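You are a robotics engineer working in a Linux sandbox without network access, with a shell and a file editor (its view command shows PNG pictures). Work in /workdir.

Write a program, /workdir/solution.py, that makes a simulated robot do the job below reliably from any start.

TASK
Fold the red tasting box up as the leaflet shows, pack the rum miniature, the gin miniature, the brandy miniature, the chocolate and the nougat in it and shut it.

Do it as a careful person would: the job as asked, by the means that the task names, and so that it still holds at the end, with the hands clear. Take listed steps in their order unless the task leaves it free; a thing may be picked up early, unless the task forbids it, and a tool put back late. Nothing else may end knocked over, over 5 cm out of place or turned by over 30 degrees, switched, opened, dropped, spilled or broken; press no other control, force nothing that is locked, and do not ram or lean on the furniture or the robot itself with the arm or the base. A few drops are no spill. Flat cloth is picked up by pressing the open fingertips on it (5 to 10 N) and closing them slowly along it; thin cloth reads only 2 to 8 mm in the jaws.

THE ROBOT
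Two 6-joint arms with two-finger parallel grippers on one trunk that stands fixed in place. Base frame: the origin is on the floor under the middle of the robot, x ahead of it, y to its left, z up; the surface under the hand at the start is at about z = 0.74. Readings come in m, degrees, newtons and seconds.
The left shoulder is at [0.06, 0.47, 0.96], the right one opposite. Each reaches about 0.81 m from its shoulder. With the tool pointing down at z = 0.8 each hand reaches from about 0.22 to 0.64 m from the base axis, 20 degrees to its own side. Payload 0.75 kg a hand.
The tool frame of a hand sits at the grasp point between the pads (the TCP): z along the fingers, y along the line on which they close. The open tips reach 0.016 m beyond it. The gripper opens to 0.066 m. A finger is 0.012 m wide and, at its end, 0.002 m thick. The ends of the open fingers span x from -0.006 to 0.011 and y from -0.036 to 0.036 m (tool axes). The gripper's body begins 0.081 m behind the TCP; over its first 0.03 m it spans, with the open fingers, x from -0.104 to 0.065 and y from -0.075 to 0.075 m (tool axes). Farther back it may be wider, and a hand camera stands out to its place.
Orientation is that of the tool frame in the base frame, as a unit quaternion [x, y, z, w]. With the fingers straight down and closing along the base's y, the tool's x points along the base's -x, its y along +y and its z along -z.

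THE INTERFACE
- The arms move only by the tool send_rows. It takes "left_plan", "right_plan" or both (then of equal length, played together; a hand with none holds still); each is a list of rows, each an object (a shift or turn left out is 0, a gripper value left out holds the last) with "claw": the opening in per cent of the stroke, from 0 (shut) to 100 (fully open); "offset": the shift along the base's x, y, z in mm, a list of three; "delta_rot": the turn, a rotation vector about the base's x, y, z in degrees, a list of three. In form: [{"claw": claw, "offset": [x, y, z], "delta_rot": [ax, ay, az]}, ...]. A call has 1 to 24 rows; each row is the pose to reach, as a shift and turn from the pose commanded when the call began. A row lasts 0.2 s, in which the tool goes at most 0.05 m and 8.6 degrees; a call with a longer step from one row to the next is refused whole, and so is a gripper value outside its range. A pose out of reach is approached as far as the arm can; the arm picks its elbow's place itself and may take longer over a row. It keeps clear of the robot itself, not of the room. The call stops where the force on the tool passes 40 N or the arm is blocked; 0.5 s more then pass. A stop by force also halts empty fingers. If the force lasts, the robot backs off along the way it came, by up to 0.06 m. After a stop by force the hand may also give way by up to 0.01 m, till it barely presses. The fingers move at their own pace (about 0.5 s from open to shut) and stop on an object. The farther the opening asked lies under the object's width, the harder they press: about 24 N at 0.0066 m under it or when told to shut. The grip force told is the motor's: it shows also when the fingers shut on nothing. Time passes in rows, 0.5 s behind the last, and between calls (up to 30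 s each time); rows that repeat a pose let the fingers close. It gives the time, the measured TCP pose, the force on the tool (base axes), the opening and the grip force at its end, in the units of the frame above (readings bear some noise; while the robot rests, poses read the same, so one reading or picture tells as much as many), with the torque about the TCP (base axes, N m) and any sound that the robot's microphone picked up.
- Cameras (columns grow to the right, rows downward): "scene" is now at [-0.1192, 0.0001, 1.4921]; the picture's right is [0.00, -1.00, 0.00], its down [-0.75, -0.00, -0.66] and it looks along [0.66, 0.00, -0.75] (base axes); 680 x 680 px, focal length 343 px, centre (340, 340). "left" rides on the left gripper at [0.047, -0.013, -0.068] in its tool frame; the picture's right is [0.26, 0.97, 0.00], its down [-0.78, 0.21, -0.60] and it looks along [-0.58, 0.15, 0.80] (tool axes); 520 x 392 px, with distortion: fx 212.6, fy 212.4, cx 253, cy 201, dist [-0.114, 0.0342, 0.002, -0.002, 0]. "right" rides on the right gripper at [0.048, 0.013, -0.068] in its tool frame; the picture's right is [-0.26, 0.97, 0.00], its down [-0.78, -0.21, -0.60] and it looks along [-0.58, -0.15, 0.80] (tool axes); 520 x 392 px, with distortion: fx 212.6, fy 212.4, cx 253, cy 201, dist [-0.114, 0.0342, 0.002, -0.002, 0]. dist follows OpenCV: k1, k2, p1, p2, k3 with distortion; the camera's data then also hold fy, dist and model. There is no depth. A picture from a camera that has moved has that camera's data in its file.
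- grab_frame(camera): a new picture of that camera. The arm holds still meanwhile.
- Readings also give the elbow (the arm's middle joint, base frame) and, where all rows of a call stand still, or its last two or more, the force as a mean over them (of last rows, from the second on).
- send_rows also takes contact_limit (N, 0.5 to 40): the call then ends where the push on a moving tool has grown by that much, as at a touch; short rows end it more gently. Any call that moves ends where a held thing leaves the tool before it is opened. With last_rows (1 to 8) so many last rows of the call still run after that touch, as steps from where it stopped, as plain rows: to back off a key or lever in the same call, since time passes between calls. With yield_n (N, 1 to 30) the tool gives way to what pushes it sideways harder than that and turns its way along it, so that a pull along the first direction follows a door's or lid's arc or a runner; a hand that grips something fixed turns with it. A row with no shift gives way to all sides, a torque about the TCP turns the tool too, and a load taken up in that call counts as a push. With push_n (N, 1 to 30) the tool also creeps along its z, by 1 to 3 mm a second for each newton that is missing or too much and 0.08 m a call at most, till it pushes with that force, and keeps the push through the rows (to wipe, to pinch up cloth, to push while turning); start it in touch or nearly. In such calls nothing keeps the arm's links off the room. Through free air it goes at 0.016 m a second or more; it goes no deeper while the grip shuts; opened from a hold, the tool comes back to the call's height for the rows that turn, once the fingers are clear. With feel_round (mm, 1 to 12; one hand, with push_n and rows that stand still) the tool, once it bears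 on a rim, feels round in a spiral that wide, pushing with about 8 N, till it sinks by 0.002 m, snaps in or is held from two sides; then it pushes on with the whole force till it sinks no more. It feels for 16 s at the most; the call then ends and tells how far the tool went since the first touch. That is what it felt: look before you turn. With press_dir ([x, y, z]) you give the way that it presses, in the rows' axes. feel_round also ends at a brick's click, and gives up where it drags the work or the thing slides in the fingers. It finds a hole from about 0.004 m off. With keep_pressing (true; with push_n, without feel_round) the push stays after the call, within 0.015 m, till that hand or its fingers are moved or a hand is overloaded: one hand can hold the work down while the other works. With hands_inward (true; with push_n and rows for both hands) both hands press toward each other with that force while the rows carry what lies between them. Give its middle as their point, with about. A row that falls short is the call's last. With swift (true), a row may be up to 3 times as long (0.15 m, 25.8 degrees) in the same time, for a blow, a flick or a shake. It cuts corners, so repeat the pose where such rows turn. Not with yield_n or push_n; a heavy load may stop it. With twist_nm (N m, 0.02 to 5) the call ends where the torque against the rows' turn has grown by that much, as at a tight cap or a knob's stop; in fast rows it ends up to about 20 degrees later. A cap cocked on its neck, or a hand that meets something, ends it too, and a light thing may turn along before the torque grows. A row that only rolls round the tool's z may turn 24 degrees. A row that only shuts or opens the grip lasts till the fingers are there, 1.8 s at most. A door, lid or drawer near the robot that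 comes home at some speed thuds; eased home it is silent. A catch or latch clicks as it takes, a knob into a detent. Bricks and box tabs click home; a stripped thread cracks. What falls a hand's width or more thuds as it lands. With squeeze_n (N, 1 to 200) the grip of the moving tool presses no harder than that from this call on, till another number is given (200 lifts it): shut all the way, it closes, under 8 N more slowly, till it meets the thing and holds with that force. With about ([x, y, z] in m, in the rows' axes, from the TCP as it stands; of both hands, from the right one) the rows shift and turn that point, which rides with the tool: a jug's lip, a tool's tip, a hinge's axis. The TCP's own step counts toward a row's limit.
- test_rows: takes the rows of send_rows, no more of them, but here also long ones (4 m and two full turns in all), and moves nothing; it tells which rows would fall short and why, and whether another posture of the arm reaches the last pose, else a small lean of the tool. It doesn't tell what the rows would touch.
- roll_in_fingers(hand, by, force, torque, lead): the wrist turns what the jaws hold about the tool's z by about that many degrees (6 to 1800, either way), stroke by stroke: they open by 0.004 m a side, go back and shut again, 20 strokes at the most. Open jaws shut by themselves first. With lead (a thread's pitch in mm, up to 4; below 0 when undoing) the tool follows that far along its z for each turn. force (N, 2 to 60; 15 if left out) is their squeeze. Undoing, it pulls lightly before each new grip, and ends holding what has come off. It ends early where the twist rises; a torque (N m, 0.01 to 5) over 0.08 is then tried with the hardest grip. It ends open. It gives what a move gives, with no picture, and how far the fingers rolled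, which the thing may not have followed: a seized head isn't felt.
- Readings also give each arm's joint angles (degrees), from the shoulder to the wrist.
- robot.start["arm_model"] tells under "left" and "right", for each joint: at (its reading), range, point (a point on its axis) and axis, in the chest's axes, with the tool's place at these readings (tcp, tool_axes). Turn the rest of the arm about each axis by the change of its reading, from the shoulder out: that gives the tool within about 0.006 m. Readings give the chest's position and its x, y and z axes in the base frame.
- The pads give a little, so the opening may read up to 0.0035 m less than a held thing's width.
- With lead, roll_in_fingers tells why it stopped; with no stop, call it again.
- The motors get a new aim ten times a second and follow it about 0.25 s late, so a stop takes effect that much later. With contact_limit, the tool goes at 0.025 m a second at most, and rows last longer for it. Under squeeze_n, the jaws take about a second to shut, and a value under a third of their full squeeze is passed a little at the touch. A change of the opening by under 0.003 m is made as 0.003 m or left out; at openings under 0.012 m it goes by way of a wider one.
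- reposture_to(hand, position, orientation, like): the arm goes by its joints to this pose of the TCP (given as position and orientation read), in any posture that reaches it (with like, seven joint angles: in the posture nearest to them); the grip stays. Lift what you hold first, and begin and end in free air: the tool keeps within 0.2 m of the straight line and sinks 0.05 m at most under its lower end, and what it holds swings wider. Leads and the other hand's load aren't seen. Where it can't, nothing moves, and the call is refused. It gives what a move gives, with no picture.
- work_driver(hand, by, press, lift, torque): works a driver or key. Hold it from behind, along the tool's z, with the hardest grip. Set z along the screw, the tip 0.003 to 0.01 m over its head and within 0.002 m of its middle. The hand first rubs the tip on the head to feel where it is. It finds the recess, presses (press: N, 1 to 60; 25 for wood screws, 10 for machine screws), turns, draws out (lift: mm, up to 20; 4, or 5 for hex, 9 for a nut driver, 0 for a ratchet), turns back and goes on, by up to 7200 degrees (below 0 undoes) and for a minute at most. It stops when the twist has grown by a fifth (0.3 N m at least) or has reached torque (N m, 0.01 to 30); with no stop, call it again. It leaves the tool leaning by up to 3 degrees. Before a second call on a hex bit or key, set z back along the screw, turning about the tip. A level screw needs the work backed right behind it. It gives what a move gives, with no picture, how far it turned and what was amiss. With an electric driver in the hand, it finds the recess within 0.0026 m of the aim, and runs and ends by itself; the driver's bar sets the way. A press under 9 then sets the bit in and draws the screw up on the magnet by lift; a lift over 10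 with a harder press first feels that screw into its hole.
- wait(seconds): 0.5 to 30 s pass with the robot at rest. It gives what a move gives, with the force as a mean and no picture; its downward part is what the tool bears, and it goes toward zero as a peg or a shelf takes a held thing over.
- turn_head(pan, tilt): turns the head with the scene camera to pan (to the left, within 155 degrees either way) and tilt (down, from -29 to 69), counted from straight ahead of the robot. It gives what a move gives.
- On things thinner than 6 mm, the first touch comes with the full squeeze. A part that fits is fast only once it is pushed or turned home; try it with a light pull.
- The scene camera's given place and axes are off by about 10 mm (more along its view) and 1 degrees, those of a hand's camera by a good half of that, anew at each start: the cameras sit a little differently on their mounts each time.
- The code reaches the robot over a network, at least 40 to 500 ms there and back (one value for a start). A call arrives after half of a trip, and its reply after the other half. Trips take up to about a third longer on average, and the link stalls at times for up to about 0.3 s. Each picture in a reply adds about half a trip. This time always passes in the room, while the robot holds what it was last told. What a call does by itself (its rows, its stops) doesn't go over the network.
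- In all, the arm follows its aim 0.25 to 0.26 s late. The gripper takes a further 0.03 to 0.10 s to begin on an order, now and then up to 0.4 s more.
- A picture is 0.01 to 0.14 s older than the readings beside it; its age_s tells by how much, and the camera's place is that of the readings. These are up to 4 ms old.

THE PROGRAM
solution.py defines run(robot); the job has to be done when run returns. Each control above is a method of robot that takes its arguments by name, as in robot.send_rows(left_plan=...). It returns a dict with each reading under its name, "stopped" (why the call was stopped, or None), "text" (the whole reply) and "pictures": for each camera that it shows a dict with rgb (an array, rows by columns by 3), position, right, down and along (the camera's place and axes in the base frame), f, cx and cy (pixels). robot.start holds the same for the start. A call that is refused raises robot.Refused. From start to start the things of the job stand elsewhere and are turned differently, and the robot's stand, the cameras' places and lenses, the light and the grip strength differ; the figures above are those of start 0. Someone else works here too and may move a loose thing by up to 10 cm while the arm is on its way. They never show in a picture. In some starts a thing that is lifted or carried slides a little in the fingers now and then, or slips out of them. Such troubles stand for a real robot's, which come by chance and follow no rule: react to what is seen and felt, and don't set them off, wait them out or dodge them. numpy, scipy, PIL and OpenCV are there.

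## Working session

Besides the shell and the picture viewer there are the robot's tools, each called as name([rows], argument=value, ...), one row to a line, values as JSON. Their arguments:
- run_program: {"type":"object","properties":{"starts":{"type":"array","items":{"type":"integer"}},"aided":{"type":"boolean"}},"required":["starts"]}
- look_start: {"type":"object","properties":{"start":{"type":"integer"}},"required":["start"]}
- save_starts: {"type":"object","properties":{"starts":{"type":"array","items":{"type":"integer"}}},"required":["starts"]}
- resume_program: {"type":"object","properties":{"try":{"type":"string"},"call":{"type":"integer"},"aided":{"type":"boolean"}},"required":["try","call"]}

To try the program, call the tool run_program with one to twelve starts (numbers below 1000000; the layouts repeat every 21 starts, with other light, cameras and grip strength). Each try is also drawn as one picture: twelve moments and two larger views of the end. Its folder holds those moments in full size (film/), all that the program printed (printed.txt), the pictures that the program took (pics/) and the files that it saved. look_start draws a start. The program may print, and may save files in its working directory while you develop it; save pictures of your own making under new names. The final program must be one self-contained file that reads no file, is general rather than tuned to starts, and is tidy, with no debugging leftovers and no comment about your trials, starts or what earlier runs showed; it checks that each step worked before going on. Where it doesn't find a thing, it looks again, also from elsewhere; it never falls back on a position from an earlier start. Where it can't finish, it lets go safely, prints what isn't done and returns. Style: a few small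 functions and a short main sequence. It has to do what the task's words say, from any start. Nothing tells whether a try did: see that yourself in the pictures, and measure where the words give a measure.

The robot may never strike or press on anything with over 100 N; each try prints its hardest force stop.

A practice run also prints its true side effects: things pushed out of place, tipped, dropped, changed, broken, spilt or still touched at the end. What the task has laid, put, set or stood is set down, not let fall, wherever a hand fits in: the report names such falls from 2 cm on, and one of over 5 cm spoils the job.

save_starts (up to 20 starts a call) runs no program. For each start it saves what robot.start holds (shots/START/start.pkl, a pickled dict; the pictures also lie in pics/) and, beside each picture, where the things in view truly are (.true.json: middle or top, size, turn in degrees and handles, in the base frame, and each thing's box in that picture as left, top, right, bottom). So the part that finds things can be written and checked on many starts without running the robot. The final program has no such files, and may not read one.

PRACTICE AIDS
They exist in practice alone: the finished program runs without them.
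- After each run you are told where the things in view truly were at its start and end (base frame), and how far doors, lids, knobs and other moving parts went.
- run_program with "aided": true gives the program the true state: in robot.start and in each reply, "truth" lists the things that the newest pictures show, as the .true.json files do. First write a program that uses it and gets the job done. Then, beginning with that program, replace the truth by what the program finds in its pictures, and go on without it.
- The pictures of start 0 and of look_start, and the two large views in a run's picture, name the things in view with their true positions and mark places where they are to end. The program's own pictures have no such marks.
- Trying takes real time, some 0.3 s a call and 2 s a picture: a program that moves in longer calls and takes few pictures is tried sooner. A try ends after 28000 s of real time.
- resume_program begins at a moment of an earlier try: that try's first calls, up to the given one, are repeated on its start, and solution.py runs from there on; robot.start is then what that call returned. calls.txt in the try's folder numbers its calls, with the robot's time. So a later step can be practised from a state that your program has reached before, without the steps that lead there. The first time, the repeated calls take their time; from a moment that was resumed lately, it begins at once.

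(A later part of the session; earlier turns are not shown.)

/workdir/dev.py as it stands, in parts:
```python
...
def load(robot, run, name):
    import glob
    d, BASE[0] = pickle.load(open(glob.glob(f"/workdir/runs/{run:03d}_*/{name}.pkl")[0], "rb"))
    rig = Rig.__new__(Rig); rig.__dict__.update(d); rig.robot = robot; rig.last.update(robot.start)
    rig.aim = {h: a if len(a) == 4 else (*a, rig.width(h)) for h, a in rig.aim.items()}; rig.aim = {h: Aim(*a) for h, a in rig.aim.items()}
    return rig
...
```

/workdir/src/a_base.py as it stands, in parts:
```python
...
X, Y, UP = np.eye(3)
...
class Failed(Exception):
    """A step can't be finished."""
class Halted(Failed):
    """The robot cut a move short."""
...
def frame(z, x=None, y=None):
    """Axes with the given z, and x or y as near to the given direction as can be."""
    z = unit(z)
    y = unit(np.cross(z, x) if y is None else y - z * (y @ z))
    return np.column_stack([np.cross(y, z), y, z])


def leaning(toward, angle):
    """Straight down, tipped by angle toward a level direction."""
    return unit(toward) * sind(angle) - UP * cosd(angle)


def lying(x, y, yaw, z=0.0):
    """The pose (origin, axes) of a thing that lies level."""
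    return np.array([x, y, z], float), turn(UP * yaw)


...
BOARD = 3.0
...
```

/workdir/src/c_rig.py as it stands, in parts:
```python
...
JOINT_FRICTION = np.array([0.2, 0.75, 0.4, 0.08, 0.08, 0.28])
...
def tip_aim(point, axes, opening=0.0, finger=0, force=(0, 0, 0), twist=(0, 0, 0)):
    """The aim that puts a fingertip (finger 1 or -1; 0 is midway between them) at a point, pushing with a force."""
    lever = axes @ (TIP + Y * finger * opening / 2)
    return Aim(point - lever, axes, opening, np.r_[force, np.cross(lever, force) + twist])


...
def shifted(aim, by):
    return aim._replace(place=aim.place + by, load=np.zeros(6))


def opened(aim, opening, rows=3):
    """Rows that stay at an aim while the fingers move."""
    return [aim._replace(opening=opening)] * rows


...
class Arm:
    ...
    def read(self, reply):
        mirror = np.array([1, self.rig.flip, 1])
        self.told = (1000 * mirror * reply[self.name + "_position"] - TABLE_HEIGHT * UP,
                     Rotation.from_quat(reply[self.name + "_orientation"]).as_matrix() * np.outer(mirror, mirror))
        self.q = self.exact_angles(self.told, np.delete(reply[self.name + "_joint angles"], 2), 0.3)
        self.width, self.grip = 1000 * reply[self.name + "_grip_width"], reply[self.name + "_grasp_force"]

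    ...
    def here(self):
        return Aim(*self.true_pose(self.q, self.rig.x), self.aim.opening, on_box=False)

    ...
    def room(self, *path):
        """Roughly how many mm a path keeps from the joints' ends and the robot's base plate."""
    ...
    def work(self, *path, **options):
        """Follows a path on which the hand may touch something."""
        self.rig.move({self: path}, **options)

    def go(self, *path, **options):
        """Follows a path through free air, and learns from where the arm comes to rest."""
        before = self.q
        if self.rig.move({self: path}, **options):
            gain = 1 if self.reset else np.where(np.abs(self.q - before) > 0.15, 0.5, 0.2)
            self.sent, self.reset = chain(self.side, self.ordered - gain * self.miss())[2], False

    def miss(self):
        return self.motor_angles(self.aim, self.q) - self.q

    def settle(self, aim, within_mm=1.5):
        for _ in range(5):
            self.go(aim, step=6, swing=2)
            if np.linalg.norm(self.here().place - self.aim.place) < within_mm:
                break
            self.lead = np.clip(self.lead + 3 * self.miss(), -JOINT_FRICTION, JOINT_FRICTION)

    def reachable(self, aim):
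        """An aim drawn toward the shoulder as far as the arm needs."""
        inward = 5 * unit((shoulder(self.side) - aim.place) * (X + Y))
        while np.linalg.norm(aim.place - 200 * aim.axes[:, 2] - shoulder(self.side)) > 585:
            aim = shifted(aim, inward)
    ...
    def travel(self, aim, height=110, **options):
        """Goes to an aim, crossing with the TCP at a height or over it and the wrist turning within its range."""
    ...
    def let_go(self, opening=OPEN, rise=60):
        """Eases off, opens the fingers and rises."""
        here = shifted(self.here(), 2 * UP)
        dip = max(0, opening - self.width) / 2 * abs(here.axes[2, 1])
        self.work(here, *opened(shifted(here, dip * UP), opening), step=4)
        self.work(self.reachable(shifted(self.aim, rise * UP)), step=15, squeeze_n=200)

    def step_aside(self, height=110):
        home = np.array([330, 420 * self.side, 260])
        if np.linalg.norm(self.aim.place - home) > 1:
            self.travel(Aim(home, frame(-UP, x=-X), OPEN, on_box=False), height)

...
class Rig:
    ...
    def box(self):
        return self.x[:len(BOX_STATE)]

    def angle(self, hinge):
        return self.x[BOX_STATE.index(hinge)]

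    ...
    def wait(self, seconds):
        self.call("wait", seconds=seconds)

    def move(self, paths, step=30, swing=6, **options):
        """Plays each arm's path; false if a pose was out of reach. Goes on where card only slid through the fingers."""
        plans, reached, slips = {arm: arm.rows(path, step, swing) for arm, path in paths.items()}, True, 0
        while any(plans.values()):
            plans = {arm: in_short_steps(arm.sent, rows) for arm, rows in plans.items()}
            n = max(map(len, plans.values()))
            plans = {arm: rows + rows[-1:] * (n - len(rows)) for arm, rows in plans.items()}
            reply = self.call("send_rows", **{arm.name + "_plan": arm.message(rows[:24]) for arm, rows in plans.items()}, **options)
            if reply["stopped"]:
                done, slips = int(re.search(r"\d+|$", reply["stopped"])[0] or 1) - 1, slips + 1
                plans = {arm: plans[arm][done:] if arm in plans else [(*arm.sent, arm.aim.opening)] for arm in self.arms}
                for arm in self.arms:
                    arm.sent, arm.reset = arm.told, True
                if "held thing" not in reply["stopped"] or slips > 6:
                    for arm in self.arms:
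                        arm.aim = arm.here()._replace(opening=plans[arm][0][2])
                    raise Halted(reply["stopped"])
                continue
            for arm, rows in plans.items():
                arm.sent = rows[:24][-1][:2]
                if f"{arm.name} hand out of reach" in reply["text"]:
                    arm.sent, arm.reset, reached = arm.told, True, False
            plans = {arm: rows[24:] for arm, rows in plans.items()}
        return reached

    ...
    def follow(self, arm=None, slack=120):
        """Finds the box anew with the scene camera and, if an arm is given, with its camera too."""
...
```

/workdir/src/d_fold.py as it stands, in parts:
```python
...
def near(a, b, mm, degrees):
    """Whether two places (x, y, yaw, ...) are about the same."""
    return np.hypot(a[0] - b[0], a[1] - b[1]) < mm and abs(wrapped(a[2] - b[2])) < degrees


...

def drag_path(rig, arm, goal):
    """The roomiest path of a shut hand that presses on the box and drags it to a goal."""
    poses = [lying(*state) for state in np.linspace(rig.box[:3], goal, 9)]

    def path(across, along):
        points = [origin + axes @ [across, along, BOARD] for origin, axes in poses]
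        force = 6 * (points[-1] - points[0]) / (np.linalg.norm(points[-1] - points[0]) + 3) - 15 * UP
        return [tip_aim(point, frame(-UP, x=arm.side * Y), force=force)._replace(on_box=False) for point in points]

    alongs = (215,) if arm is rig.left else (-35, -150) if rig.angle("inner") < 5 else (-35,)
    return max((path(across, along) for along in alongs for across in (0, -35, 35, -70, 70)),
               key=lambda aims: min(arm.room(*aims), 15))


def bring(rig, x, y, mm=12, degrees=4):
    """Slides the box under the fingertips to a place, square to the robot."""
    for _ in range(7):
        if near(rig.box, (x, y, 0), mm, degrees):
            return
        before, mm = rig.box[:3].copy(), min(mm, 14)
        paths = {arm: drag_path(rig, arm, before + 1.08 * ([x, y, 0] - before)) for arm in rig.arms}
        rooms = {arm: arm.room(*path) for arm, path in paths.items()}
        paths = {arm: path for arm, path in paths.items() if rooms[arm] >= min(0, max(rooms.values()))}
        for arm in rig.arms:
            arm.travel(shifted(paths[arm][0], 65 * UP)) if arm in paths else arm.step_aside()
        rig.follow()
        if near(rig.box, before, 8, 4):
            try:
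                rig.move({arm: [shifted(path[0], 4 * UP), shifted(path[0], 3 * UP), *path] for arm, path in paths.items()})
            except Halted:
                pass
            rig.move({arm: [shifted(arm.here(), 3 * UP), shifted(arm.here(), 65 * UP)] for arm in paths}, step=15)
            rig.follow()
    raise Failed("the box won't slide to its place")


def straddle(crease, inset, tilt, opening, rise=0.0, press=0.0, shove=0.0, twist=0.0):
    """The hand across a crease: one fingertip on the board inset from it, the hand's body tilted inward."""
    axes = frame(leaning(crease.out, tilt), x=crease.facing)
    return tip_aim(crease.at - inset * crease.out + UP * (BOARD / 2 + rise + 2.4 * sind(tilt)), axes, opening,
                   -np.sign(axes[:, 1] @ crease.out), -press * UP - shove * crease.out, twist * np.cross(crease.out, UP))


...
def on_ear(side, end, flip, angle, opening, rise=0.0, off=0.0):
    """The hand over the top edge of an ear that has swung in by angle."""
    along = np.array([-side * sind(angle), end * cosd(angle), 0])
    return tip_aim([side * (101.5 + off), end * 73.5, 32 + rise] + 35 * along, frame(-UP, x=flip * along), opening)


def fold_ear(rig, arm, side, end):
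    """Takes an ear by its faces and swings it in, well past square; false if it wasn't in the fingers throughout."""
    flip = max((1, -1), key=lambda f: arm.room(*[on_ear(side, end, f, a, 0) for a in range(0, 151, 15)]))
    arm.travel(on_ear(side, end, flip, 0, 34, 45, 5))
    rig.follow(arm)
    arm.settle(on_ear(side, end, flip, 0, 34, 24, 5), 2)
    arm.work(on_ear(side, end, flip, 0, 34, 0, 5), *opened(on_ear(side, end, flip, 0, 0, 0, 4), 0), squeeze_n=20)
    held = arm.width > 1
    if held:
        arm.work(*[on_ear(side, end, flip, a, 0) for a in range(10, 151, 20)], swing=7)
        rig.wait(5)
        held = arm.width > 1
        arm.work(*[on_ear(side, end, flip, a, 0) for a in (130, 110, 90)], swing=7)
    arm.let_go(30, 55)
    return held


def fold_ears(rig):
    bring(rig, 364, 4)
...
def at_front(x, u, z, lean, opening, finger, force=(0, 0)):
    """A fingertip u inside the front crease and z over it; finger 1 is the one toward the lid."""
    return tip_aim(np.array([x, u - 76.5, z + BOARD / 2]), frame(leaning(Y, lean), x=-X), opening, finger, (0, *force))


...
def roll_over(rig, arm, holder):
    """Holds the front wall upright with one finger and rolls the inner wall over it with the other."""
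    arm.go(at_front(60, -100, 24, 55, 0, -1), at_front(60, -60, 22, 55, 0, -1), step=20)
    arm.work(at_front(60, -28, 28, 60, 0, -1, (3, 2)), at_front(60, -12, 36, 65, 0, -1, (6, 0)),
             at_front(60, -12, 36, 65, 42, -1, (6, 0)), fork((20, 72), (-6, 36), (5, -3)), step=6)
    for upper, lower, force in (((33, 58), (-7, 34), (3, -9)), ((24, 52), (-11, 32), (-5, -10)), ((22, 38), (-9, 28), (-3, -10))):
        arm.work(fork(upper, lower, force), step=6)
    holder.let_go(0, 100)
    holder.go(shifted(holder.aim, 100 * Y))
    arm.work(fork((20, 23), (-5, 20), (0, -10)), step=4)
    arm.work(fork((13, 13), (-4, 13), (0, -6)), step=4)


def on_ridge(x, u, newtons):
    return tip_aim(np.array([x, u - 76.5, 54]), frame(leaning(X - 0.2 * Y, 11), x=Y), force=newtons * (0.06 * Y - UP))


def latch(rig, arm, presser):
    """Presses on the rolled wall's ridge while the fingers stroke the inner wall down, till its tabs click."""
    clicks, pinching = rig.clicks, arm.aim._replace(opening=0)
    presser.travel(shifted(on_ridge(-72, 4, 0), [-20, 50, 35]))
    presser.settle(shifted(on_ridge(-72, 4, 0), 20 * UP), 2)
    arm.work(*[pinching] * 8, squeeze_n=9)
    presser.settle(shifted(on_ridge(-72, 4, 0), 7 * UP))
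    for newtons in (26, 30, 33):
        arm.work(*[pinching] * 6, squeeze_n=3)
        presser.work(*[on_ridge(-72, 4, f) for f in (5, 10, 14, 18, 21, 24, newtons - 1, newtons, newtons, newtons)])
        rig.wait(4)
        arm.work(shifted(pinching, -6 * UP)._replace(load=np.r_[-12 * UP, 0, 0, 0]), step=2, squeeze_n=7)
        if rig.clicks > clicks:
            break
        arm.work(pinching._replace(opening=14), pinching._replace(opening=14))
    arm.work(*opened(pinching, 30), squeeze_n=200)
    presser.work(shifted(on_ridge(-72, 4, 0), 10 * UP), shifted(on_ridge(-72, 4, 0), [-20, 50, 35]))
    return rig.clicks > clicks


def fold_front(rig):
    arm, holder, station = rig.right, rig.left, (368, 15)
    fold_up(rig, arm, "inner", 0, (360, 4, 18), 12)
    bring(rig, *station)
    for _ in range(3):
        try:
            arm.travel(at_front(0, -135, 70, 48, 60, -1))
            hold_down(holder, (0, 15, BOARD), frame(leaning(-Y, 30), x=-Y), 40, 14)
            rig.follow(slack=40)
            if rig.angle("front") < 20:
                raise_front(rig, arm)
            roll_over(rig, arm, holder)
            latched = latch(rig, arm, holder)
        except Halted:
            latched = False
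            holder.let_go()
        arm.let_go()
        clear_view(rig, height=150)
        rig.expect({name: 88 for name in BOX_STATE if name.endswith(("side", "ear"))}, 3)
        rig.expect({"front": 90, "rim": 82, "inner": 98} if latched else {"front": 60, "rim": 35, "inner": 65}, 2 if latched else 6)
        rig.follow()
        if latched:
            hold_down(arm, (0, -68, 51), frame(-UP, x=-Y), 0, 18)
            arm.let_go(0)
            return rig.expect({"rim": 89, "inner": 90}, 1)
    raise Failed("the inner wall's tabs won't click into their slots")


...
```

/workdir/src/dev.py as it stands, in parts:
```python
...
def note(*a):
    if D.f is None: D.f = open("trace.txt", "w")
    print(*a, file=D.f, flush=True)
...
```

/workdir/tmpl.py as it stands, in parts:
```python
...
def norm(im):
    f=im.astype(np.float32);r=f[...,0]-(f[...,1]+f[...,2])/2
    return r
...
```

```bash
cd /workdir && grep -l "meet the other arm" -r runs/*/printed.txt runs/*/calls.txt runs/*/trace.txt 2>/dev/null; grep -h "meet the other arm" -r runs/*/printed.txt runs/*/calls.txt | cut -c1-260 | head -20; head -c 1500 runs/071_start8/calls.txt; cat > q.py <<'E'
import pickle,sys
log=pickle.load(open('runs/068_start8/log.pkl','rb'))
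for n,c,r,x,a in log:
    if n in (338,339,340,354): print(n, r['text'][:700], r['left_position'], r['right_position'], r['left_elbow'], r['right_elbow'],'\n')
E
python3 q.py
```

```text
runs/038_start8/printed.txt
runs/044_start8/printed.txt
runs/047_start8/printed.txt
runs/068_start8/trace.txt
STOP None ['left hand out of reach, approached as far as the arm can: row 17 (row 17: the arm would meet the other arm; short by 0.008 m and 4.0 degrees)']
STOP None ['left hand out of reach, approached as far as the arm can: row 1 (row 1: the arm would meet the other arm; short by 0.004 m and 0.0 degrees)']
STOP None ['left hand out of reach, approached as far as the arm can: row 1 (row 1: the arm would meet the other arm; short by 0.02 m and 3.0 degrees)']
STOP None ['left hand out of reach, approached as far as the arm can: row 1 (row 1: the arm would meet the other arm; short by 0.02 m and 3.0 degrees)']
STOP None ['left hand out of reach, approached as far as the arm can: row 1 (row 1: the arm would meet the other arm; short by 0.019 m and 3.0 degrees)']
STOP None ['left hand out of reach, approached as far as the arm can: row 1 (row 1: the arm would meet the other arm; short by 0.02 m and 3.0 degrees)']
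STOP None ['left hand out of reach, approached as far as the arm can: row 1 (row 1: the arm would meet the other arm; short by 0.019 m and 3.0 degrees)']
STOP None ['left hand out of reach, approached as far as the arm can: row 1 (row 1: the arm would meet the other arm; short by 0.016 m and 3.0 degrees)']
STOP None ['left hand out of reach, approached as far as the arm can: row 1 (row 1: the arm would meet the other arm; short by 0.022 m and 4.0 degrees)']
STOP None ['left hand out of reach, approached as far as the arm can: row 6 (row 6: the arm would meet the other arm; short by 0.009 m and 1.0 degrees)']
STOP None ['right hand out of reach, approached as far as the arm can: row 1 (row 1: the arm would meet the other arm; short by 0.019 m and 1.0 degrees)']
1 3.8 s send_rows
2 6.4 s send_rows
3 6.6 s test_rows
4 6.7 s test_rows
5 6.9 s test_rows
6 7.0 s test_rows
7 7.2 s test_rows
8 7.3 s test_rows
9 7.5 s test_rows
10 7.6 s test_rows
11 7.7 s test_rows
12 7.9 s test_rows
13 8.0 s test_rows
14 8.2 s test_rows
15 8.3 s test_rows
16 8.5 s test_rows
17 8.6 s test_rows
18 8.8 s test_rows
19 8.9 s test_rows
20 9.1 s test_rows
21 9.2 s test_rows
22 9.4 s test_rows
23 9.5 s test_rows
24 9.7 s test_rows
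25 9.8 s test_rows
26 10.0 s test_rows
27 10.1 s test_rows
28 10.3 s test_rows
29 10.4 s test_rows
30 10.6 s test_rows
31 10.7 s test_rows
32 10.8 s test_rows
338 t: 713.4
left_position: [0.3028, 0.0193, 0.852]
left_orientation: [0.377, 0.924, -0.04, 0.046]
left_wrist_force: [-3.0, 5.2, 1.3]
left_wrist_torque: [-0.04, -0.01, 0.07]
left_grip_width: 0.0
left_grasp_force: 22.1
left_joint angles: [61.6, 33.6, 0.0, 81.4, 0.3, 58.1, 17.0]
left_elbow: [0.1631, 0.2798, 1.177]
right_position: [0.4363, -0.0698, 0.766]
right_orientation: [-0.03, 0.999, -0.014, 0.013]
right_wrist_force: [2.1, 1.9, 4.0]
right_wrist_torque: [0.01, 0.09, 0.03]
right_grip_width: 0.0155
right_grasp_force: 2.3
right_joint angles: [47.6, 53.7, 0.0, 60.8, -2.4, 65.8, 45.2]
right_elbow: [0.2469, -0.2659, 1.0899]
left joints allow a turn about the tool's z of: [190.0, -150.0]
chest positio [0.3028, 0.0193, 0.852] [0.4363, -0.0698, 0.766] [0.1631, 0.2798, 1.177] [0.2469, -0.2659, 1.0899] 

339 t: 714.4
left_position: [0.301, 0.0139, 0.8527]
left_orientation: [0.417, 0.907, -0.032, 0.053]
left_wrist_force: [-3.5, 5.5, 0.1]
left_wrist_torque: [-0.05, -0.01, 0.11]
left_grip_width: 0.0
left_grasp_force: 22.4
left_joint angles: [62.5, 34.2, 0.0, 80.1, -0.9, 58.7, 13.4]
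left_elbow: [0.1609, 0.2771, 1.1742]
left hand out of reach, approached as far as the arm can: row 2 (row 2: the arm would meet the other arm; short by 0.007 m and 6.0 degrees)
right_position: [0.4362, -0.0698, 0.7659]
right_orientation: [-0.03, 0.999, -0.014, 0.013]
right_wrist_force: [1.1, 1.0, 3.7]
right_wrist_torque: [-0.02, 0.05, 0.02]
right_grip_width: 0.0155
right_grasp_force: 1.6
right_joint angles: [47.6, 53.7,  [0.301, 0.0139, 0.8527] [0.4362, -0.0698, 0.7659] [0.1609, 0.2771, 1.1742] [0.2469, -0.2659, 1.0899] 

340 t: 715.3
left_position: [0.3011, 0.0138, 0.8528]
left_orientation: [0.417, 0.907, -0.032, 0.053]
left_wrist_force: [-2.9, 5.1, 0.2]
left_wrist_torque: [-0.08, 0.01, 0.09]
left_grip_width: 0.0
left_grasp_force: 22.4
left_joint angles: [62.5, 34.3, 0.0, 80.0, -0.9, 58.7, 13.4]
left_elbow: [0.1609, 0.2771, 1.1742]
left hand out of reach, approached as far as the arm can: row 1 (row 1: the arm would meet the other arm; short by 0.01 m and 7.0 degrees)
right_position: [0.4362, -0.0698, 0.7658]
right_orientation: [-0.03, 0.999, -0.014, 0.013]
right_wrist_force: [2.0, 1.1, 3.6]
right_wrist_torque: [-0.03, 0.12, 0.01]
right_grip_width: 0.0155
right_grasp_force: 2.0
right_joint angles: [47.6, 53.7, 0 [0.3011, 0.0138, 0.8528] [0.4362, -0.0698, 0.7658] [0.1609, 0.2771, 1.1742] [0.2469, -0.2659, 1.0899] 

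354 t: 734.0
left_position: [0.3008, 0.0119, 0.853]
left_orientation: [0.419, 0.906, -0.033, 0.054]
left_wrist_force: [-0.9, 2.6, 0.8]
left_wrist_torque: [-0.04, 0.03, 0.05]
left_grip_width: 0.0
left_grasp_force: 21.9
left_joint angles: [62.6, 34.5, 0.0, 79.6, -1.0, 58.8, 13.3]
left_elbow: [0.161, 0.2761, 1.1738]
right_position: [0.4354, -0.0709, 0.7647]
right_orientation: [-0.029, 0.999, -0.017, 0.011]
right_wrist_force: [-0.1, 0.5, 4.9]
right_wrist_torque: [-0.07, 0.12, -0.03]
right_grip_width: 0.0086
right_grasp_force: 11.3
right_joint angles: [47.6, 53.8, 0.0, 60.9, -2.4, 65.9, 45.2]
right_elbow: [0.247, -0.2651, 1.089]
right hand out of reach, approached as far as the arm can: row 1 (row 1: [0.3008, 0.0119, 0.853] [0.4354, -0.0709, 0.7647] [0.161, 0.2761, 1.1738] [0.247, -0.2651, 1.089] 
```

```bash
cd /workdir
grep -h "=====" runs/068_start0/trace.txt runs/068_start10/trace.txt; FIT=1 ./tr 068_start0 100 175 | grep -E "bring|FIT s" | cut -c1-175 | head -24;  FIT=1 ./tr 068_start10 100 175 | grep -E "bring|FIT s" | cut -c1-175 | head -24
```

```text
===== 0 look the blank over call 0 flip -1
===== 1 make room call 35 flip -1
===== 2 fold the sides up call 127 flip -1
===== 0 look the blank over call 0 flip 1
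===== 1 make room call 35 flip 1
===== 2 fold the sides up call 111 flip 1
127 FIT s 263/265 box [395.3 -136.1 41.8] err [0.3 -11.1 -1.2] 
128 travel<bring R[0 -35 69] e[0 0 1] F[1 -1 2] w0.0 g16 | | 395 -125 43 
129 travel<bring L[71 217 67] e[1 2 -1] F[1 4 1] w0.0 g18 | | 395 -125 43 
130 FIT s 150/150 box [395.3 -135.7 41.8] err [0.3 -10.7 -1.2] 
131 bring R[16 -44 3] e[1 -9 0] F[0 0 1] w0.0 g17 L[218 99 1] e[-25 7 -2] F[1 -8 4] w0.0 g3 | | 425 -118 26 !! stopped in row 16 (right hand): the force on the tool passed its
131 FAILED bring stopped in row 16 (right hand): the force on the tool passed its limit at 53 N (the readings are from after the stop); the commanded pose is now the measured 
132 bring R[24 -44 76] e[7 0 8] F[0 0 -3] w0.0 g17 L[219 94 77] e[1 -4 11] F[0 0 -2] w0.0 g0 | | 425 -118 26 
133 FIT s 284/284 box [425.1 -130. 24.8] err [0.1 -12. -1.2] 
134 travel<bring R[8 -33 78] e[7 2 10] F[6 2 -2] w0.0 g16 | | 425 -118 26 
135 travel<bring L[-2 209 82] e[-2 -5 14] F[0 -1 2] w0.0 g0 | | 425 -118 26 
136 FIT s 223/225 box [425.1 -130. 24.8] err [0.1 -12. -1.2] 
137 bring R[-5 -28 3] e[1 -6 0] F[4 -5 12] w0.0 g17 L[83 196 4] e[-24 -6 1] F[-13 10 23] w0.0 g0 | | 435 -114 15 
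138 bring R[-4 -27 67] e[1 1 -1] F[0 -1 -3] w0.0 g16 L[85 196 66] e[2 0 -3] F[0 1 -3] w0.0 g0 | | 435 -114 15 
139 FIT s 268/268 box [435.2 -125.4 14.1] err [0.2 -11.4 -0.9] 
140 travel<bring R[0 -35 68] e[0 0 0] F[-6 -2 1] w0.0 g16 | | 435 -114 15 
141 travel<bring L[2 215 68] e[2 0 0] F[0 0 2] w0.0 g0 | | 435 -114 15 
142 FIT s 271/271 box [435.4 -125.5 14.1] err [0.4 -11.5 -0.9] 
143 bring R[-9 -35 3] e[4 -10 0] F[8 -2 10] w0.0 g16 L[29 208 4] e[-23 -9 1] F[-15 7 23] w0.0 g0 | | 437 -117 10 
144 bring R[-9 -35 65] e[0 0 -2] F[0 0 -2] w0.0 g16 L[30 209 68] e[0 1 0] F[1 1 -2] w0.0 g0 | | 437 -117 10 
145 FIT s 266/266 box [437.4 -128.7 8.9] err [0.4 -11.7 -1.1] 
146 travel<bring R[0 -35 67] e[0 0 -1] F[-5 -1 1] w0.0 g17 | | 437 -117 10 
147 travel<bring L[0 215 69] e[1 0 1] F[4 -7 -2] w0.0 g0 | | 437 -117 10 
148 FIT s 269/269 box [437.6 -128.6 8.9] err [0.6 -11.6 -1.1] 
149 bring R[-6 -33 3] e[6 -11 0] F[6 -4 10] w0.0 g16 L[7 216 4] e[-23 -9 1] F[-17 8 26] w0.0 g0 | | 438 -117 8 
111 FIT s 225/225 box [336.8 -11.4 25.2] err [6.8 0.6 0.2] 
112 travel<bring L[70 215 67] e[0 0 -1] F[1 0 2] w0.0 g18 | | 330 -12 25 
113 travel<bring R[-3 -36 67] e[-3 -1 -1] F[-2 -1 1] w0.0 g18 | | 330 -12 25 
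114 FIT s 159/160 box [336.9 -11.4 25.2] err [6.9 0.6 0.2] 
115 bring L[73 209 5] e[-130 197 2] F[1 -4 1] w0.3 g0 R[-1 -39 4] e[-27 139 1] F[-4 -3 0] w0.0 g18 | | 335 -17 25 !! stopped in row 10 (left hand): the force on the tool passe
115 FAILED bring stopped in row 10 (left hand): the force on the tool passed its limit at 43 N (the readings are from after the stop); the commanded pose is now the measured o
116 bring L[75 209 74] e[2 0 4] F[0 0 -2] w0.0 g0 R[7 -32 79] e[8 7 11] F[0 0 -3] w0.0 g18 | | 335 -17 25 
117 FIT s 162/163 box [341.6 -15.6 24.8] err [6.6 1.4 -0.2] 
118 travel<bring L[35 216 73] e[0 1 5] F[1 -1 1] w0.0 g0 | | 335 -17 25 
119 travel<bring R[7 -27 80] e[7 8 12] F[-6 -3 0] w0.0 g18 | | 335 -17 25 
120 FIT s 128/128 box [341.5 -15.3 24.8] err [6.5 1.7 -0.2] 
121 bring L[38 204 5] e[-130 169 2] F[2 -5 2] w0.3 g0 R[-1 -43 6] e[-26 129 3] F[-5 -3 2] w0.0 g18 | | 339 -23 24 !! stopped in row 11 (left hand): the force on the tool passe
121 FAILED bring stopped in row 11 (left hand): the force on the tool passed its limit at 41 N (the readings are from after the stop); the commanded pose is now the measured o
122 bring L[39 204 77] e[1 -1 7] F[0 1 -3] w0.0 g0 R[5 -34 79] e[5 8 8] F[1 1 -2] w0.0 g18 | | 339 -22 24 
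123 FIT s 137/137 box [346. -20.6 24.1] err [7. 1.4 0.1] 
124 travel<bring L[35 213 76] e[0 -2 8] F[1 -5 -1] w0.0 g0 | | 339 -22 24 
125 travel<bring R[5 -28 76] e[5 7 8] F[-6 -3 0] w0.0 g18 | | 339 -22 24 
126 FIT s 135/135 box [345.9 -20.3 24.1] err [6.9 1.7 0.1] 
127 bring L[38 210 5] e[-127 165 2] F[1 -4 1] w0.0 g0 R[1 -42 3] e[-24 123 0] F[-3 -3 0] w0.0 g18 | | 343 -27 24 !! stopped in row 10 (left hand): the force on the tool passed
127 FAILED bring stopped in row 10 (left hand): the force on the tool passed its limit at 47 N (the readings are from after the stop); the commanded pose is now the measured o
128 bring L[40 207 77] e[1 -3 7] F[0 1 -3] w0.0 g0 R[8 -34 78] e[6 7 10] F[-1 0 -2] w0.0 g18 | | 343 -26 24 
129 FIT s 141/141 box [350.2 -24.6 23.8] err [7.2 1.4 -0.2] 
130 travel<bring L[37 211 75] e[1 -4 7] F[1 -5 -2] w0.0 g0 | | 343 -26 24 
131 travel<bring R[7 -27 79] e[7 7 11] F[-2 -2 1] w0.0 g18 | | 343 -26 24 
```

```bash
cd /workdir && python3 - <<'E'
import re
s=open('src/d_fold.py').read()
old=s[s.index("def drag_path"):s.index("def straddle")]
new='''def drag_path(rig, arm, goal):
    """The path of a shut hand that presses on the box and drags it to a goal, its fingers trailing where there is room."""
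    poses = [lying(*state) for state in np.linspace(rig.box[:3], goal, 9)]

    def option(across, along, lean):
        points = [origin + axes @ [across, along, BOARD] for origin, axes in poses]
        force = 8 * (points[-1] - points[0]) / (np.linalg.norm(points[-1] - points[0]) + 3) - 13 * UP
        aims = [tip_aim(point, frame(leaning(-X, lean), x=arm.side * Y), force=force)._replace(on_box=False) for point in points]
        return min(arm.room(*aims), 12) + 0.2 * lean - 0.01 * abs(across), aims

    alongs = (215,) if arm is rig.left else (-35, -150) if rig.angle("inner") < 5 else (-35,)
    return max((option(across, along, lean) for along in alongs for across in (0, -35, 35, -70, 70) for lean in (0, 15, 30)),
               key=lambda o: o[0])[1]


def bring(rig, x, y, mm=12, degrees=4):
    """Slides the box under the fingertips to a place, square to the robot."""
    for tries in range(8):
        if near(rig.box, (x, y, 0), mm, degrees):
            return
        before, mm = rig.box[:3].copy(), min(mm, 14)
        paths = {arm: drag_path(rig, arm, before + (1.3 if tries else 1.08) * ([x, y, 0] - before)) for arm in rig.arms}
        rooms = {arm: arm.room(*path) for arm, path in paths.items()}
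        paths = {arm: path for arm, path in paths.items() if rooms[arm] >= min(0, max(rooms.values()))}
        for arm in rig.arms:
            arm.travel(shifted(paths[arm][0], 65 * UP)) if arm in paths else arm.step_aside()
        rig.follow()
        if near(rig.box, before, 8, 4):
            try:
                rig.move({arm: [shifted(path[0], 4 * UP), shifted(path[0], 3 * UP), path[0]] for arm, path in paths.items()})
                rig.move({arm: path + path[-1:] * 2 for arm, path in paths.items()}, step=12, **DRAG)
            except Halted:
                pass
            if DRAG:
                for arm in paths:
                    arm.sent, arm.reset = arm.told, True
            rig.move({arm: [shifted(arm.here(), 3 * UP), shifted(arm.here(), 65 * UP)] for arm in paths}, step=15)
            rig.follow()
    raise Failed("the box won't slide to its place")


DRAG = {}


'''
s=s.replace(old,new)
s=s.replace('''    holder.go(shifted(holder.aim, 100 * Y))
''','''    holder.go(shifted(holder.aim, 100 * Y))
    holder.travel(shifted(on_ridge(-72, 4, 0), [-20, 190, 45]))
''')
s=s.replace("    presser.travel(shifted(on_ridge(-72, 4, 0), [-20, 50, 35]))\n","    presser.go(shifted(on_ridge(-72, 4, 0), [-20, 50, 35]))\n")
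open('src/d_fold.py','w').write(s)
E
cat > probe2.py <<'E'
def probe(rig):
    global DRAG
    home = rig.box[:2].copy()
    for DRAG in ({}, dict(push_n=11, press_dir=[0, 0, -1])):
        for st in ((430, -118), (335, -100), (364, 4), (442, 15), (335, -10)):
            note("GOAL", st, DRAG)
            try: bring(rig, *st)
            except Failed: pass
STEPS = (STEPS[0], STEPS[1], ("probe", probe))
E
./mk "$(cat probe2.py)" 'D.resume=([68],2)'
```

```text
(no output)
```

resume_program(try="068_start10", call=111, aided=true)

```text
start 10: the program ran to its end; ended at 358 s after 78 calls; force stops 0; side effects: none; picture: runs/072_start10/film.png
truly, at the start (base frame, m): red tasting box middle [0.33, -0.012, 0.741], turned 25.0 degrees; rum miniature middle [0.278, -0.242, 0.75], turned -102.0 degrees; red tasting box inside top [0.329, -0.011, 0.743], turned 25.0 degrees; gin miniature middle [0.437, -0.333, 0.75], turned -48.0 degrees; brandy miniature middle [0.246, -0.389, 0.75], turned 156.0 degrees; chocolate middle [0.367, 0.34, 0.749], turned 111.0 degrees; nougat middle [0.496, 0.434, 0.749], turned 41.0 degrees; red tasting box inner wall middle [0.396, -0.153, 0.741], turned to -0.0 degrees (shut 90.0, open 0.0); red tasting box wall top middle [0.384, -0.128, 0.741], turned to -0.0 degrees (shut 90.0, open 0.0); red tasting box front wall middle [0.373, -0.104, 0.741], turned to -0.0 degrees (shut 90.0, open 0.0); red tasting box back wall middle [0.287, 0.079, 0.741], turned to -0.0 degrees (shut 90.0, open 0.0); red tasting box left front ear middle [0.26, -0.158, 0.741], turned to -0.0 degrees (shut 90.0, open 0.0); red tasting box lid middle [0.247, 0.165, 0.741], turned to -0.0 degrees (shut 90.0, open 0.0); red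 tasting box right front ear middle [0.487, -0.052, 0.741], turned to -0.0 degrees (shut 90.0, open 0.0); red tasting box left back ear middle [0.174, 0.025, 0.741], turned to 0.0 degrees (shut 90.0, open 0.0); red tasting box right back ear middle [0.401, 0.132, 0.741], turned to 0.0 degrees (shut 90.0, open 0.0)
truly, at the end (base frame, m): red tasting box middle [0.322, -0.011, 0.742], turned -1.0 degrees; rum miniature middle [0.478, -0.427, 0.75], turned 1.0 degrees; red tasting box inside top [0.322, -0.009, 0.743], turned -1.0 degrees; gin miniature middle [0.398, -0.429, 0.75], turned 0.0 degrees; brandy miniature middle [0.318, -0.428, 0.75], turned -1.0 degrees; chocolate middle [0.323, 0.399, 0.749], turned 92.0 degrees; nougat middle [0.496, 0.434, 0.749], turned 41.0 degrees; red tasting box lid middle [0.326, 0.185, 0.741], turned to 0.0 degrees (shut 90.0, open 0.0); red tasting box inner wall middle [0.32, -0.166, 0.741], turned to 0.0 degrees (shut 90.0, open 0.0); red tasting box wall top middle [0.32, -0.139, 0.742], turned to -0.0 degrees (shut 90.0, open 0.0); red tasting box front wall middle [0.321, -0.112, 0.742], turned to -0.0 degrees (shut 90.0, open 0.0); red tasting box lid flap middle [0.328, 0.276, 0.742], turned to 0.1 degrees (shut 90.0, open 0.0); red tasting box left front ear middle [0.195, -0.111, 0.742], turned to 0.0 degrees (shut 90.0, open 0.0); red tasting box back wall middle [0.324, 0.09, 0.742], turned to -0.0 degrees (shut 90.0, open 0.0); red tasting box left lid wing middle [0.211, 0.19, 0.742], turned to 0.1 degrees (shut 90.0, open 0.0); red tasting box right lid wing middle [0.441, 0.186, 0.742], turned to 0.3 degrees (shut 90.0, open 0.0)
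truly, parts that move: red tasting box inner wall turns from 90 (shut) to 0 (open) degrees: -0 at the start, -0 to 0.1 on the way, 0 at the end; red tasting box wall top turns from 90 (shut) to 0 (open) degrees: -0 at the start, -0.1 to -0 on the way, -0 at the end; red tasting box front wall turns from 90 (shut) to 0 (open) degrees: -0 at the start, -0 to -0 on the way, -0 at the end; red tasting box back wall turns from 90 (shut) to 0 (open) degrees: -0 at the start, -0.1 to -0 on the way, -0 at the end; red tasting box left front ear turns from 90 (shut) to 0 (open) degrees: -0 at the start, -0 to -0 on the way, 0 at the end; red tasting box lid turns from 90 (shut) to 0 (open) degrees: -0 at the start, -0 to -0 on the way, 0 at the end; red tasting box right front ear turns from 90 (shut) to 0 (open) degrees: -0 at the start, -0 to 0.1 on the way, 0 at the end; red tasting box left back ear turns from 90 (shut) to 0 (open) degrees: 0 at the start, 0 to 0 on the way, 0 at the end
DONE
2@111  real 302s (moves 155 pics 15)
```

```bash
cd /workdir && grep -E "GOAL|^[0-9]+ bring|FAILED" runs/072_start10/trace.txt | grep -v "F\[[^]]*\] w0.0 g[0-9]* R\[[-0-9]* [-0-9]* [5-9][0-9]\]" | sed -E 's/ w0.0 g[0-9]+//g; s/<probe//' | cut -c1-150
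```

```text
GOAL (430, -118) {}
115 bring  L[0 217 5] e[0 2 2] F[-2 9 23] R[1 -151 4] e[1 -1 1] F[-4 3 18] |  | 330 -12 25 
116 bring  L[136 55 4] e[-5 11 1] F[-7 17 18] R[-25 -301 5] e[2 -20 2] F[1 -2 8] |  | 421 -116 4 
117 bring  L[142 48 4] e[2 4 1] F[-8 17 18] R[-25 -303 5] e[2 -22 2] F[1 -2 9] |  | 424 -117 3 
GOAL (335, -100) {}
123 bring  L[-35 216 4] e[0 1 1] F[6 1 20] R[1 -35 5] e[1 0 2] F[0 -6 20] |  | 425 -117 3 
124 bring  L[-132 240 5] e[-6 1 2] F[3 0 14] R[-95 -18 4] e[10 -7 1] F[12 -1 10] |  | 344 -105 4 
130 bring  L[0 214 4] e[0 -1 1] F[-5 2 21] R[1 -36 4] e[1 -1 1] F[3 -3 17] |  | 343 -105 4 
131 bring  L[-1 218 4] e[-3 -2 1] F[1 -6 12] R[-16 -31 4] e[6 -3 1] F[9 1 9] |  | 333 -102 2 
GOAL (364, 4) {}
137 bring  L[1 217 4] e[1 1 1] F[-8 1 23] R[0 -152 4] e[0 -2 1] F[-6 -10 19] |  | 334 -102 2 
138 bring  L[37 328 4] e[0 1 1] F[3 -7 10] R[30 -44 4] e[6 -6 1] F[-4 -10 17] |  | 360 -2 1 
GOAL (442, 15) {}
144 bring  L[2 215 4] e[2 0 1] F[-6 2 18] R[-34 -149 4] e[2 1 1] F[-7 -5 18] |  | 360 0 1 
145 bring  L[86 230 3] e[-1 0 0] F[-9 2 15] R[43 -135 4] e[-1 0 1] F[-14 -8 18] |  | 433 14 1 
GOAL (335, -10) {}
151 bring  L[1 214 4] e[1 -1 1] F[7 1 18] R[-34 -150 4] e[1 0 1] F[2 -3 19] |  | 434 14 1 
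152 bring  L[-109 189 5] e[1 1 2] F[9 0 12] R[-150 -175 4] e[0 1 1] F[9 3 9] |  | 327 -10 -1 
GOAL (430, -118) {'push_n': 11, 'press_dir': [0, 0, -1]}
158 bring  L[-71 215 5] e[-1 1 2] F[-7 10 21] R[-1 -34 4] e[-1 2 1] F[-7 -3 17] |  | 326 -10 -1 
159 bring  L[37 100 4] e[2 3 1] F[-7 9 12] R[106 -153 5] e[-1 -1 2] F[-7 0 11] |  | 417 -113 -1 
GOAL (335, -100) {'push_n': 11, 'press_dir': [0, 0, -1]}
165 bring  L[-35 215 4] e[0 0 1] F[1 4 20] R[-4 -34 5] e[-4 1 1] F[-1 -4 18] |  | 424 -117 0 
166 bring  L[-132 235 5] e[4 2 2] F[9 -4 12] R[-103 -19 4] e[1 -2 1] F[8 1 12] |  | 335 -102 1 
GOAL (364, 4) {'push_n': 11, 'press_dir': [0, 0, -1]}
172 bring  L[1 216 4] e[1 1 1] F[-6 0 21] R[-2 -152 4] e[-2 -2 1] F[-5 -9 22] |  | 328 -102 1 
173 bring  L[41 328 4] e[2 0 1] F[1 -6 14] R[30 -42 4] e[0 -5 1] F[-5 -10 11] |  | 357 -4 0 
GOAL (442, 15) {'push_n': 11, 'press_dir': [0, 0, -1]}
179 bring  L[-1 215 4] e[-1 0 1] F[-9 4 19] R[-37 -148 4] e[-2 2 1] F[-8 -5 17] |  | 359 5 -1 
180 bring  L[80 226 4] e[-1 1 0] F[-10 3 13] R[48 -142 4] e[-2 -1 1] F[-11 -6 11] |  | 436 12 0 
GOAL (335, -10) {'push_n': 11, 'press_dir': [0, 0, -1]}
186 bring  L[0 212 4] e[0 -3 1] F[5 2 18] R[-34 -151 4] e[1 -1 1] F[2 -1 19] |  | 443 13 1 
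187 bring  L[-117 190 5] e[3 -1 2] F[10 0 13] R[-159 -173 4] e[2 0 1] F[8 2 13] |  | 329 -9 -1 
```

```bash
cd /workdir && FIT=1 ./tr 068_start8 372 400 | cut -c1-180
```

```text
372 FIT s 345/347 box [370.2 12.6 8.8] err [2.2 4.6 0.8] fr48 ri42/34 in68/71 ns88 nfe88 nbe88/87 fs84 ffe88 fbe88/87
373 travel R[1 -191 88] e[1 1 -6] F[-2 0 1] w59.1 g0 | fr53 ri34 in71 ns82 nfe87 fs83 ffe88 fbe87 | 368 8 8 
374 travel<hold_down L[2 18 78] e[2 3 -5] F[-1 1 2] w40.3 g0 | fr53 ri34 in71 ns82 nbe87 fs83 ffe88 fbe87 | 368 8 8 
375 hold_down L[3 14 10] e[3 0 3] F[-1 2 1] w40.3 g0 | fr53 ri34 in71 ns82 nbe87 fs83 ffe88 fbe87 | 368 8 8 
376 hold_down L[2 14 7] e[2 -1 4] F[-5 12 26] w39.9 g0 | fr52 ri34 in71 ns82 nbe87 fs83 ffe88 fbe87 | 369 7 8 
377 FIT s 277/284 box [370.5 11.9 8.7] err [1.5 4.9 0.7] fr48/52 ri44/34 in66/71 ns88/82 nfe88 nbe88/87 fs84/83 ffe88/88 fbe88/87
378 roll_over R[57 -135 21] e[-3 2 -2] F[-5 0 3] w0.0 g22 | fr52 ri34 in71 ns82 nbe87 fs83 ffe88 fbe87 | 369 7 8 
379 roll_over R[57 -70 49] e[-2 0 -6] F[-1 -3 -3] w45.2 g1 | fr80 ri33 in71 ns82 nbe87 fs83 ffe88 fbe87 | 369 7 8 
380 roll_over R[56 -63 37] e[-3 1 -10] F[-4 -2 3] w45.2 g1 | fr82 ri35 in77 ns86 nbe87 fs83 ffe88 fbe87 | 369 7 8 
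381 roll_over R[55 -68 33] e[-5 2 -11] F[3 7 3] w41.9 g3 | fr84 ri33 in90 ns85 nbe87 fs85 ffe89 fbe87 | 369 6 8 
382 roll_over R[55 -75 20] e[-5 -5 -15] F[-5 -2 4] w33.0 g2 | fr89 ri48 in108 ns87 nbe87 fs87 ffe90 fbe87 | 370 5 8 
383 let_go<roll_over L[2 10 10] e[0 -2 1] F[0 -1 -3] w0.0 g22 | fr88 ri47 in102 ns87 nbe87 fs87 ffe89 fbe87 | 372 -2 7 
384 let_go<roll_over L[2 12 109] e[-1 0 0] F[0 0 -3] w0.0 g22 | fr88 ri47 in102 nfe89 nbe87 fs87 ffe89 fbe87 | 372 -2 7 
385 roll_over L[18 111 110] e[0 0 1] F[4 -5 -2] w0.0 g22 | fr88 ri47 in101 nfe89 fs87 ffe89 fbe87 | 372 -3 7 
386 roll_over R[59 -77 9] e[-1 -8 -14] F[-5 -6 4] w22.8 g2 | fr89 ri50 in112 nfe90 fs88 ffe90 fbe87 | 374 -2 7 
387 roll_over R[57 -75 7] e[-2 -3 -8] F[-7 -6 4] w17.2 g2 | fr90 ri51 in118 nfe90 fs88 ffe90 fbe87 | 372 2 8 
388 travel<latch L[-65 20 94] e[33 46 5] F[-3 6 1] w0.0 g22 | fr90 ri51 in118 ns88 nfe90 nbe87 fs88 ffe90 fbe87 | 373 2 8 
389 travel<latch L[-65 20 94] e[34 46 6] F[-2 6 1] w0.0 g22 | fr90 ri51 in118 ns88 nfe90 nbe87 fs88 ffe90 fbe87 | 373 2 8 !! left hand out of reach, approached as far as the arm ca
390 settle<latch L[-65 20 94] e[14 96 21] F[-2 6 1] w0.0 g22 | fr90 ri51 in118 ns88 nfe90 nbe87 fs88 ffe90 fbe87 | 373 2 8 !! left hand out of reach, approached as far as the arm c
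391 settle<latch L[-65 20 95] e[14 96 21] F[-1 5 1] w0.0 g21 | fr90 ri51 in118 ns88 nfe90 nbe87 fs88 ffe90 fbe87 | 373 2 8 !! left hand out of reach, approached as far as the arm c
392 settle<latch L[-65 20 95] e[14 95 21] F[-2 6 1] w0.0 g21 | fr90 ri51 in118 ns88 nfe90 nbe87 fs88 ffe90 fbe87 | 373 2 8 !! left hand out of reach, approached as far as the arm c
393 settle<latch L[-65 19 95] e[14 95 21] F[-2 5 1] w0.0 g21 | fr90 ri51 in118 ns88 nfe90 nbe87 fs88 ffe90 fbe87 | 373 2 8 !! left hand out of reach, approached as far as the arm c
394 settle<latch L[-65 19 95] e[14 95 21] F[-1 5 0] w0.0 g21 | fr90 ri51 in118 ns88 nfe90 nbe87 fs88 ffe90 fbe87 | 373 2 8 !! left hand out of reach, approached as far as the arm c
395 latch R[59 -74 6] e[0 -2 -9] F[1 0 2] w8.6 g14 | fr90 ri59 in120 ns88 nfe90 nbe87 fs88 ffe90 fbe87 | 373 7 8 
396 settle<latch L[-65 19 95] e[14 95 34] F[-2 4 0] w0.0 g22 | fr90 ri59 in120 ns88 nfe90 nbe87 fs88 ffe90 fbe87 | 373 7 8 !! left hand out of reach, approached as far as the arm c
397 settle<latch L[-65 19 95] e[14 94 34] F[-1 4 0] w0.0 g22 | fr90 ri60 in120 ns88 nfe90 nbe87 fs88 ffe90 fbe87 | 373 7 8 !! left hand out of reach, approached as far as the arm c
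398 settle<latch L[-65 19 95] e[14 94 34] F[-1 3 0] w0.0 g22 | fr90 ri60 in120 ns88 nfe90 nbe87 fs88 ffe90 fbe87 | 373 7 8 !! left hand out of reach, approached as far as the arm c
399 settle<latch L[-65 18 95] e[14 94 34] F[-1 2 1] w0.0 g21 | fr90 ri60 in120 ns88 nfe90 nbe87 fs88 ffe90 fbe87 | 373 7 8 !! left hand out of reach, approached as far as the arm c
400 settle<latch L[-65 18 95] e[14 94 34] F[-2 4 1] w0.0 g23 | fr90 ri60 in120 ns88 nfe90 nbe87 fs88 ffe90 fbe87 | 373 7 8 !! left hand out of reach, approached as far as the arm c
ENDED the left arm is too short
```

```bash
cd /workdir && python3 - <<'E'
s=open('src/d_fold.py').read()
s=s.replace('''        return min(arm.room(*aims), 12) + 0.2 * lean - 0.01 * abs(across), aims

    alongs = (215,) if arm is rig.left else (-35, -150) if rig.angle("inner") < 5 else (-35,)
    return max((option(across, along, lean) for along in alongs for across in (0, -35, 35, -70, 70) for lean in (0, 15, 30)),
               key=lambda o: o[0])[1]
''','''        return min(arm.room(*aims), 12) + 0.2 * lean - 0.01 * abs(across), aims

    inside = 5 if 20 < rig.angle("front") < 80 else -35
    alongs = (inside + 250,) if arm is rig.left else (inside, -150) if rig.angle("inner") < 5 else (inside,)
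    return max((option(across, along, lean) for along in alongs for across in (0, -30, 30, -62, 62) for lean in (0, 20)),
               key=lambda o: o[0])[1]
''')
s=s.replace("(1.3 if tries else 1.08) * ([x, y, 0] - before)","(1.05 + 0.15 * tries) * ([x, y, 0] - before)")
s=s.replace("step=12, **DRAG)","step=12, push_n=11, press_dir=[0, 0, -1])")
s=s.replace('''            if DRAG:
                for arm in paths:
                    arm.sent, arm.reset = arm.told, True
''','')
s=s.replace('''DRAG = {}


''','')
s=s.replace('''    bring(rig, *station)
    for _ in range(3):
        try:
            arm.travel(at_front(0, -135''','''    for _ in range(4):
        bring(rig, *station)
        try:
            arm.travel(at_front(0, -135''')
s=s.replace('''    arm.travel(on_ear(side, end, flip, 0, 34, 45, 5))
    rig.follow(arm)
    arm.settle(on_ear(side, end, flip, 0, 34, 24, 5), 2)
    arm.work(on_ear(side, end, flip, 0, 34, 0, 5), *opened(on_ear(side, end, flip, 0, 0, 0, 4), 0), squeeze_n=20)
    held = arm.width > 1
    if held:
        arm.work(*[on_ear(side, end, flip, a, 0) for a in range(10, 151, 20)], swing=7)
        rig.wait(5)
        held = arm.width > 1
        arm.work(*[on_ear(side, end, flip, a, 0) for a in (130, 110, 90)], swing=7)
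    arm.let_go(30, 55)
''','''    arm.travel(on_ear(side, end, flip, 0, 34, 45, 5))
    rig.follow(arm)
    try:
        arm.settle(on_ear(side, end, flip, 0, 34, 24, 5), 2)
        arm.work(on_ear(side, end, flip, 0, 34, 0, 5), *opened(on_ear(side, end, flip, 0, 0, 0, 4), 0), squeeze_n=20)
        held = arm.width > 1
        if held:
            arm.work(*[on_ear(side, end, flip, a, 0) for a in range(10, 151, 20)], swing=7)
            rig.wait(5)
            held = arm.width > 1
            arm.work(*[on_ear(side, end, flip, a, 0) for a in (130, 110, 90)], swing=7)
    except Halted:
        held = False
    arm.let_go(30, 55)
''')
open('src/d_fold.py','w').write(s)
s=open('src/c_rig.py').read()
s=s.replace('''                if f"{arm.name} hand out of reach" in reply["text"]:
''','''                if f"{arm.name} hand out of reach" in reply["text"] or "push_n" in options:
''')
s=s.replace('''    def settle(self, aim, within_mm=1.5):
        for _ in range(5):
            self.go(aim, step=6, swing=2)
            if np.linalg.norm(self.here().place - self.aim.place) < within_mm:
                break
            self.lead = np.clip(self.lead + 3 * self.miss(), -JOINT_FRICTION, JOINT_FRICTION)
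''','''    def settle(self, aim, within_mm=1.5):
        for _ in range(5):
            self.go(aim, step=6, swing=2)
            gap = np.linalg.norm(self.here().place - self.aim.place)
            if gap < within_mm:
                return
            self.lead = np.clip(self.lead + 3 * self.miss(), -JOINT_FRICTION, JOINT_FRICTION)
        if gap > 8:
            self.aim = self.here()
            raise Halted(f"the {self.name} hand doesn't get to its place")
''')
open('src/c_rig.py','w').write(s)
E
./mk 'D.resume=([68],5)'
```

```text
(no output)
```

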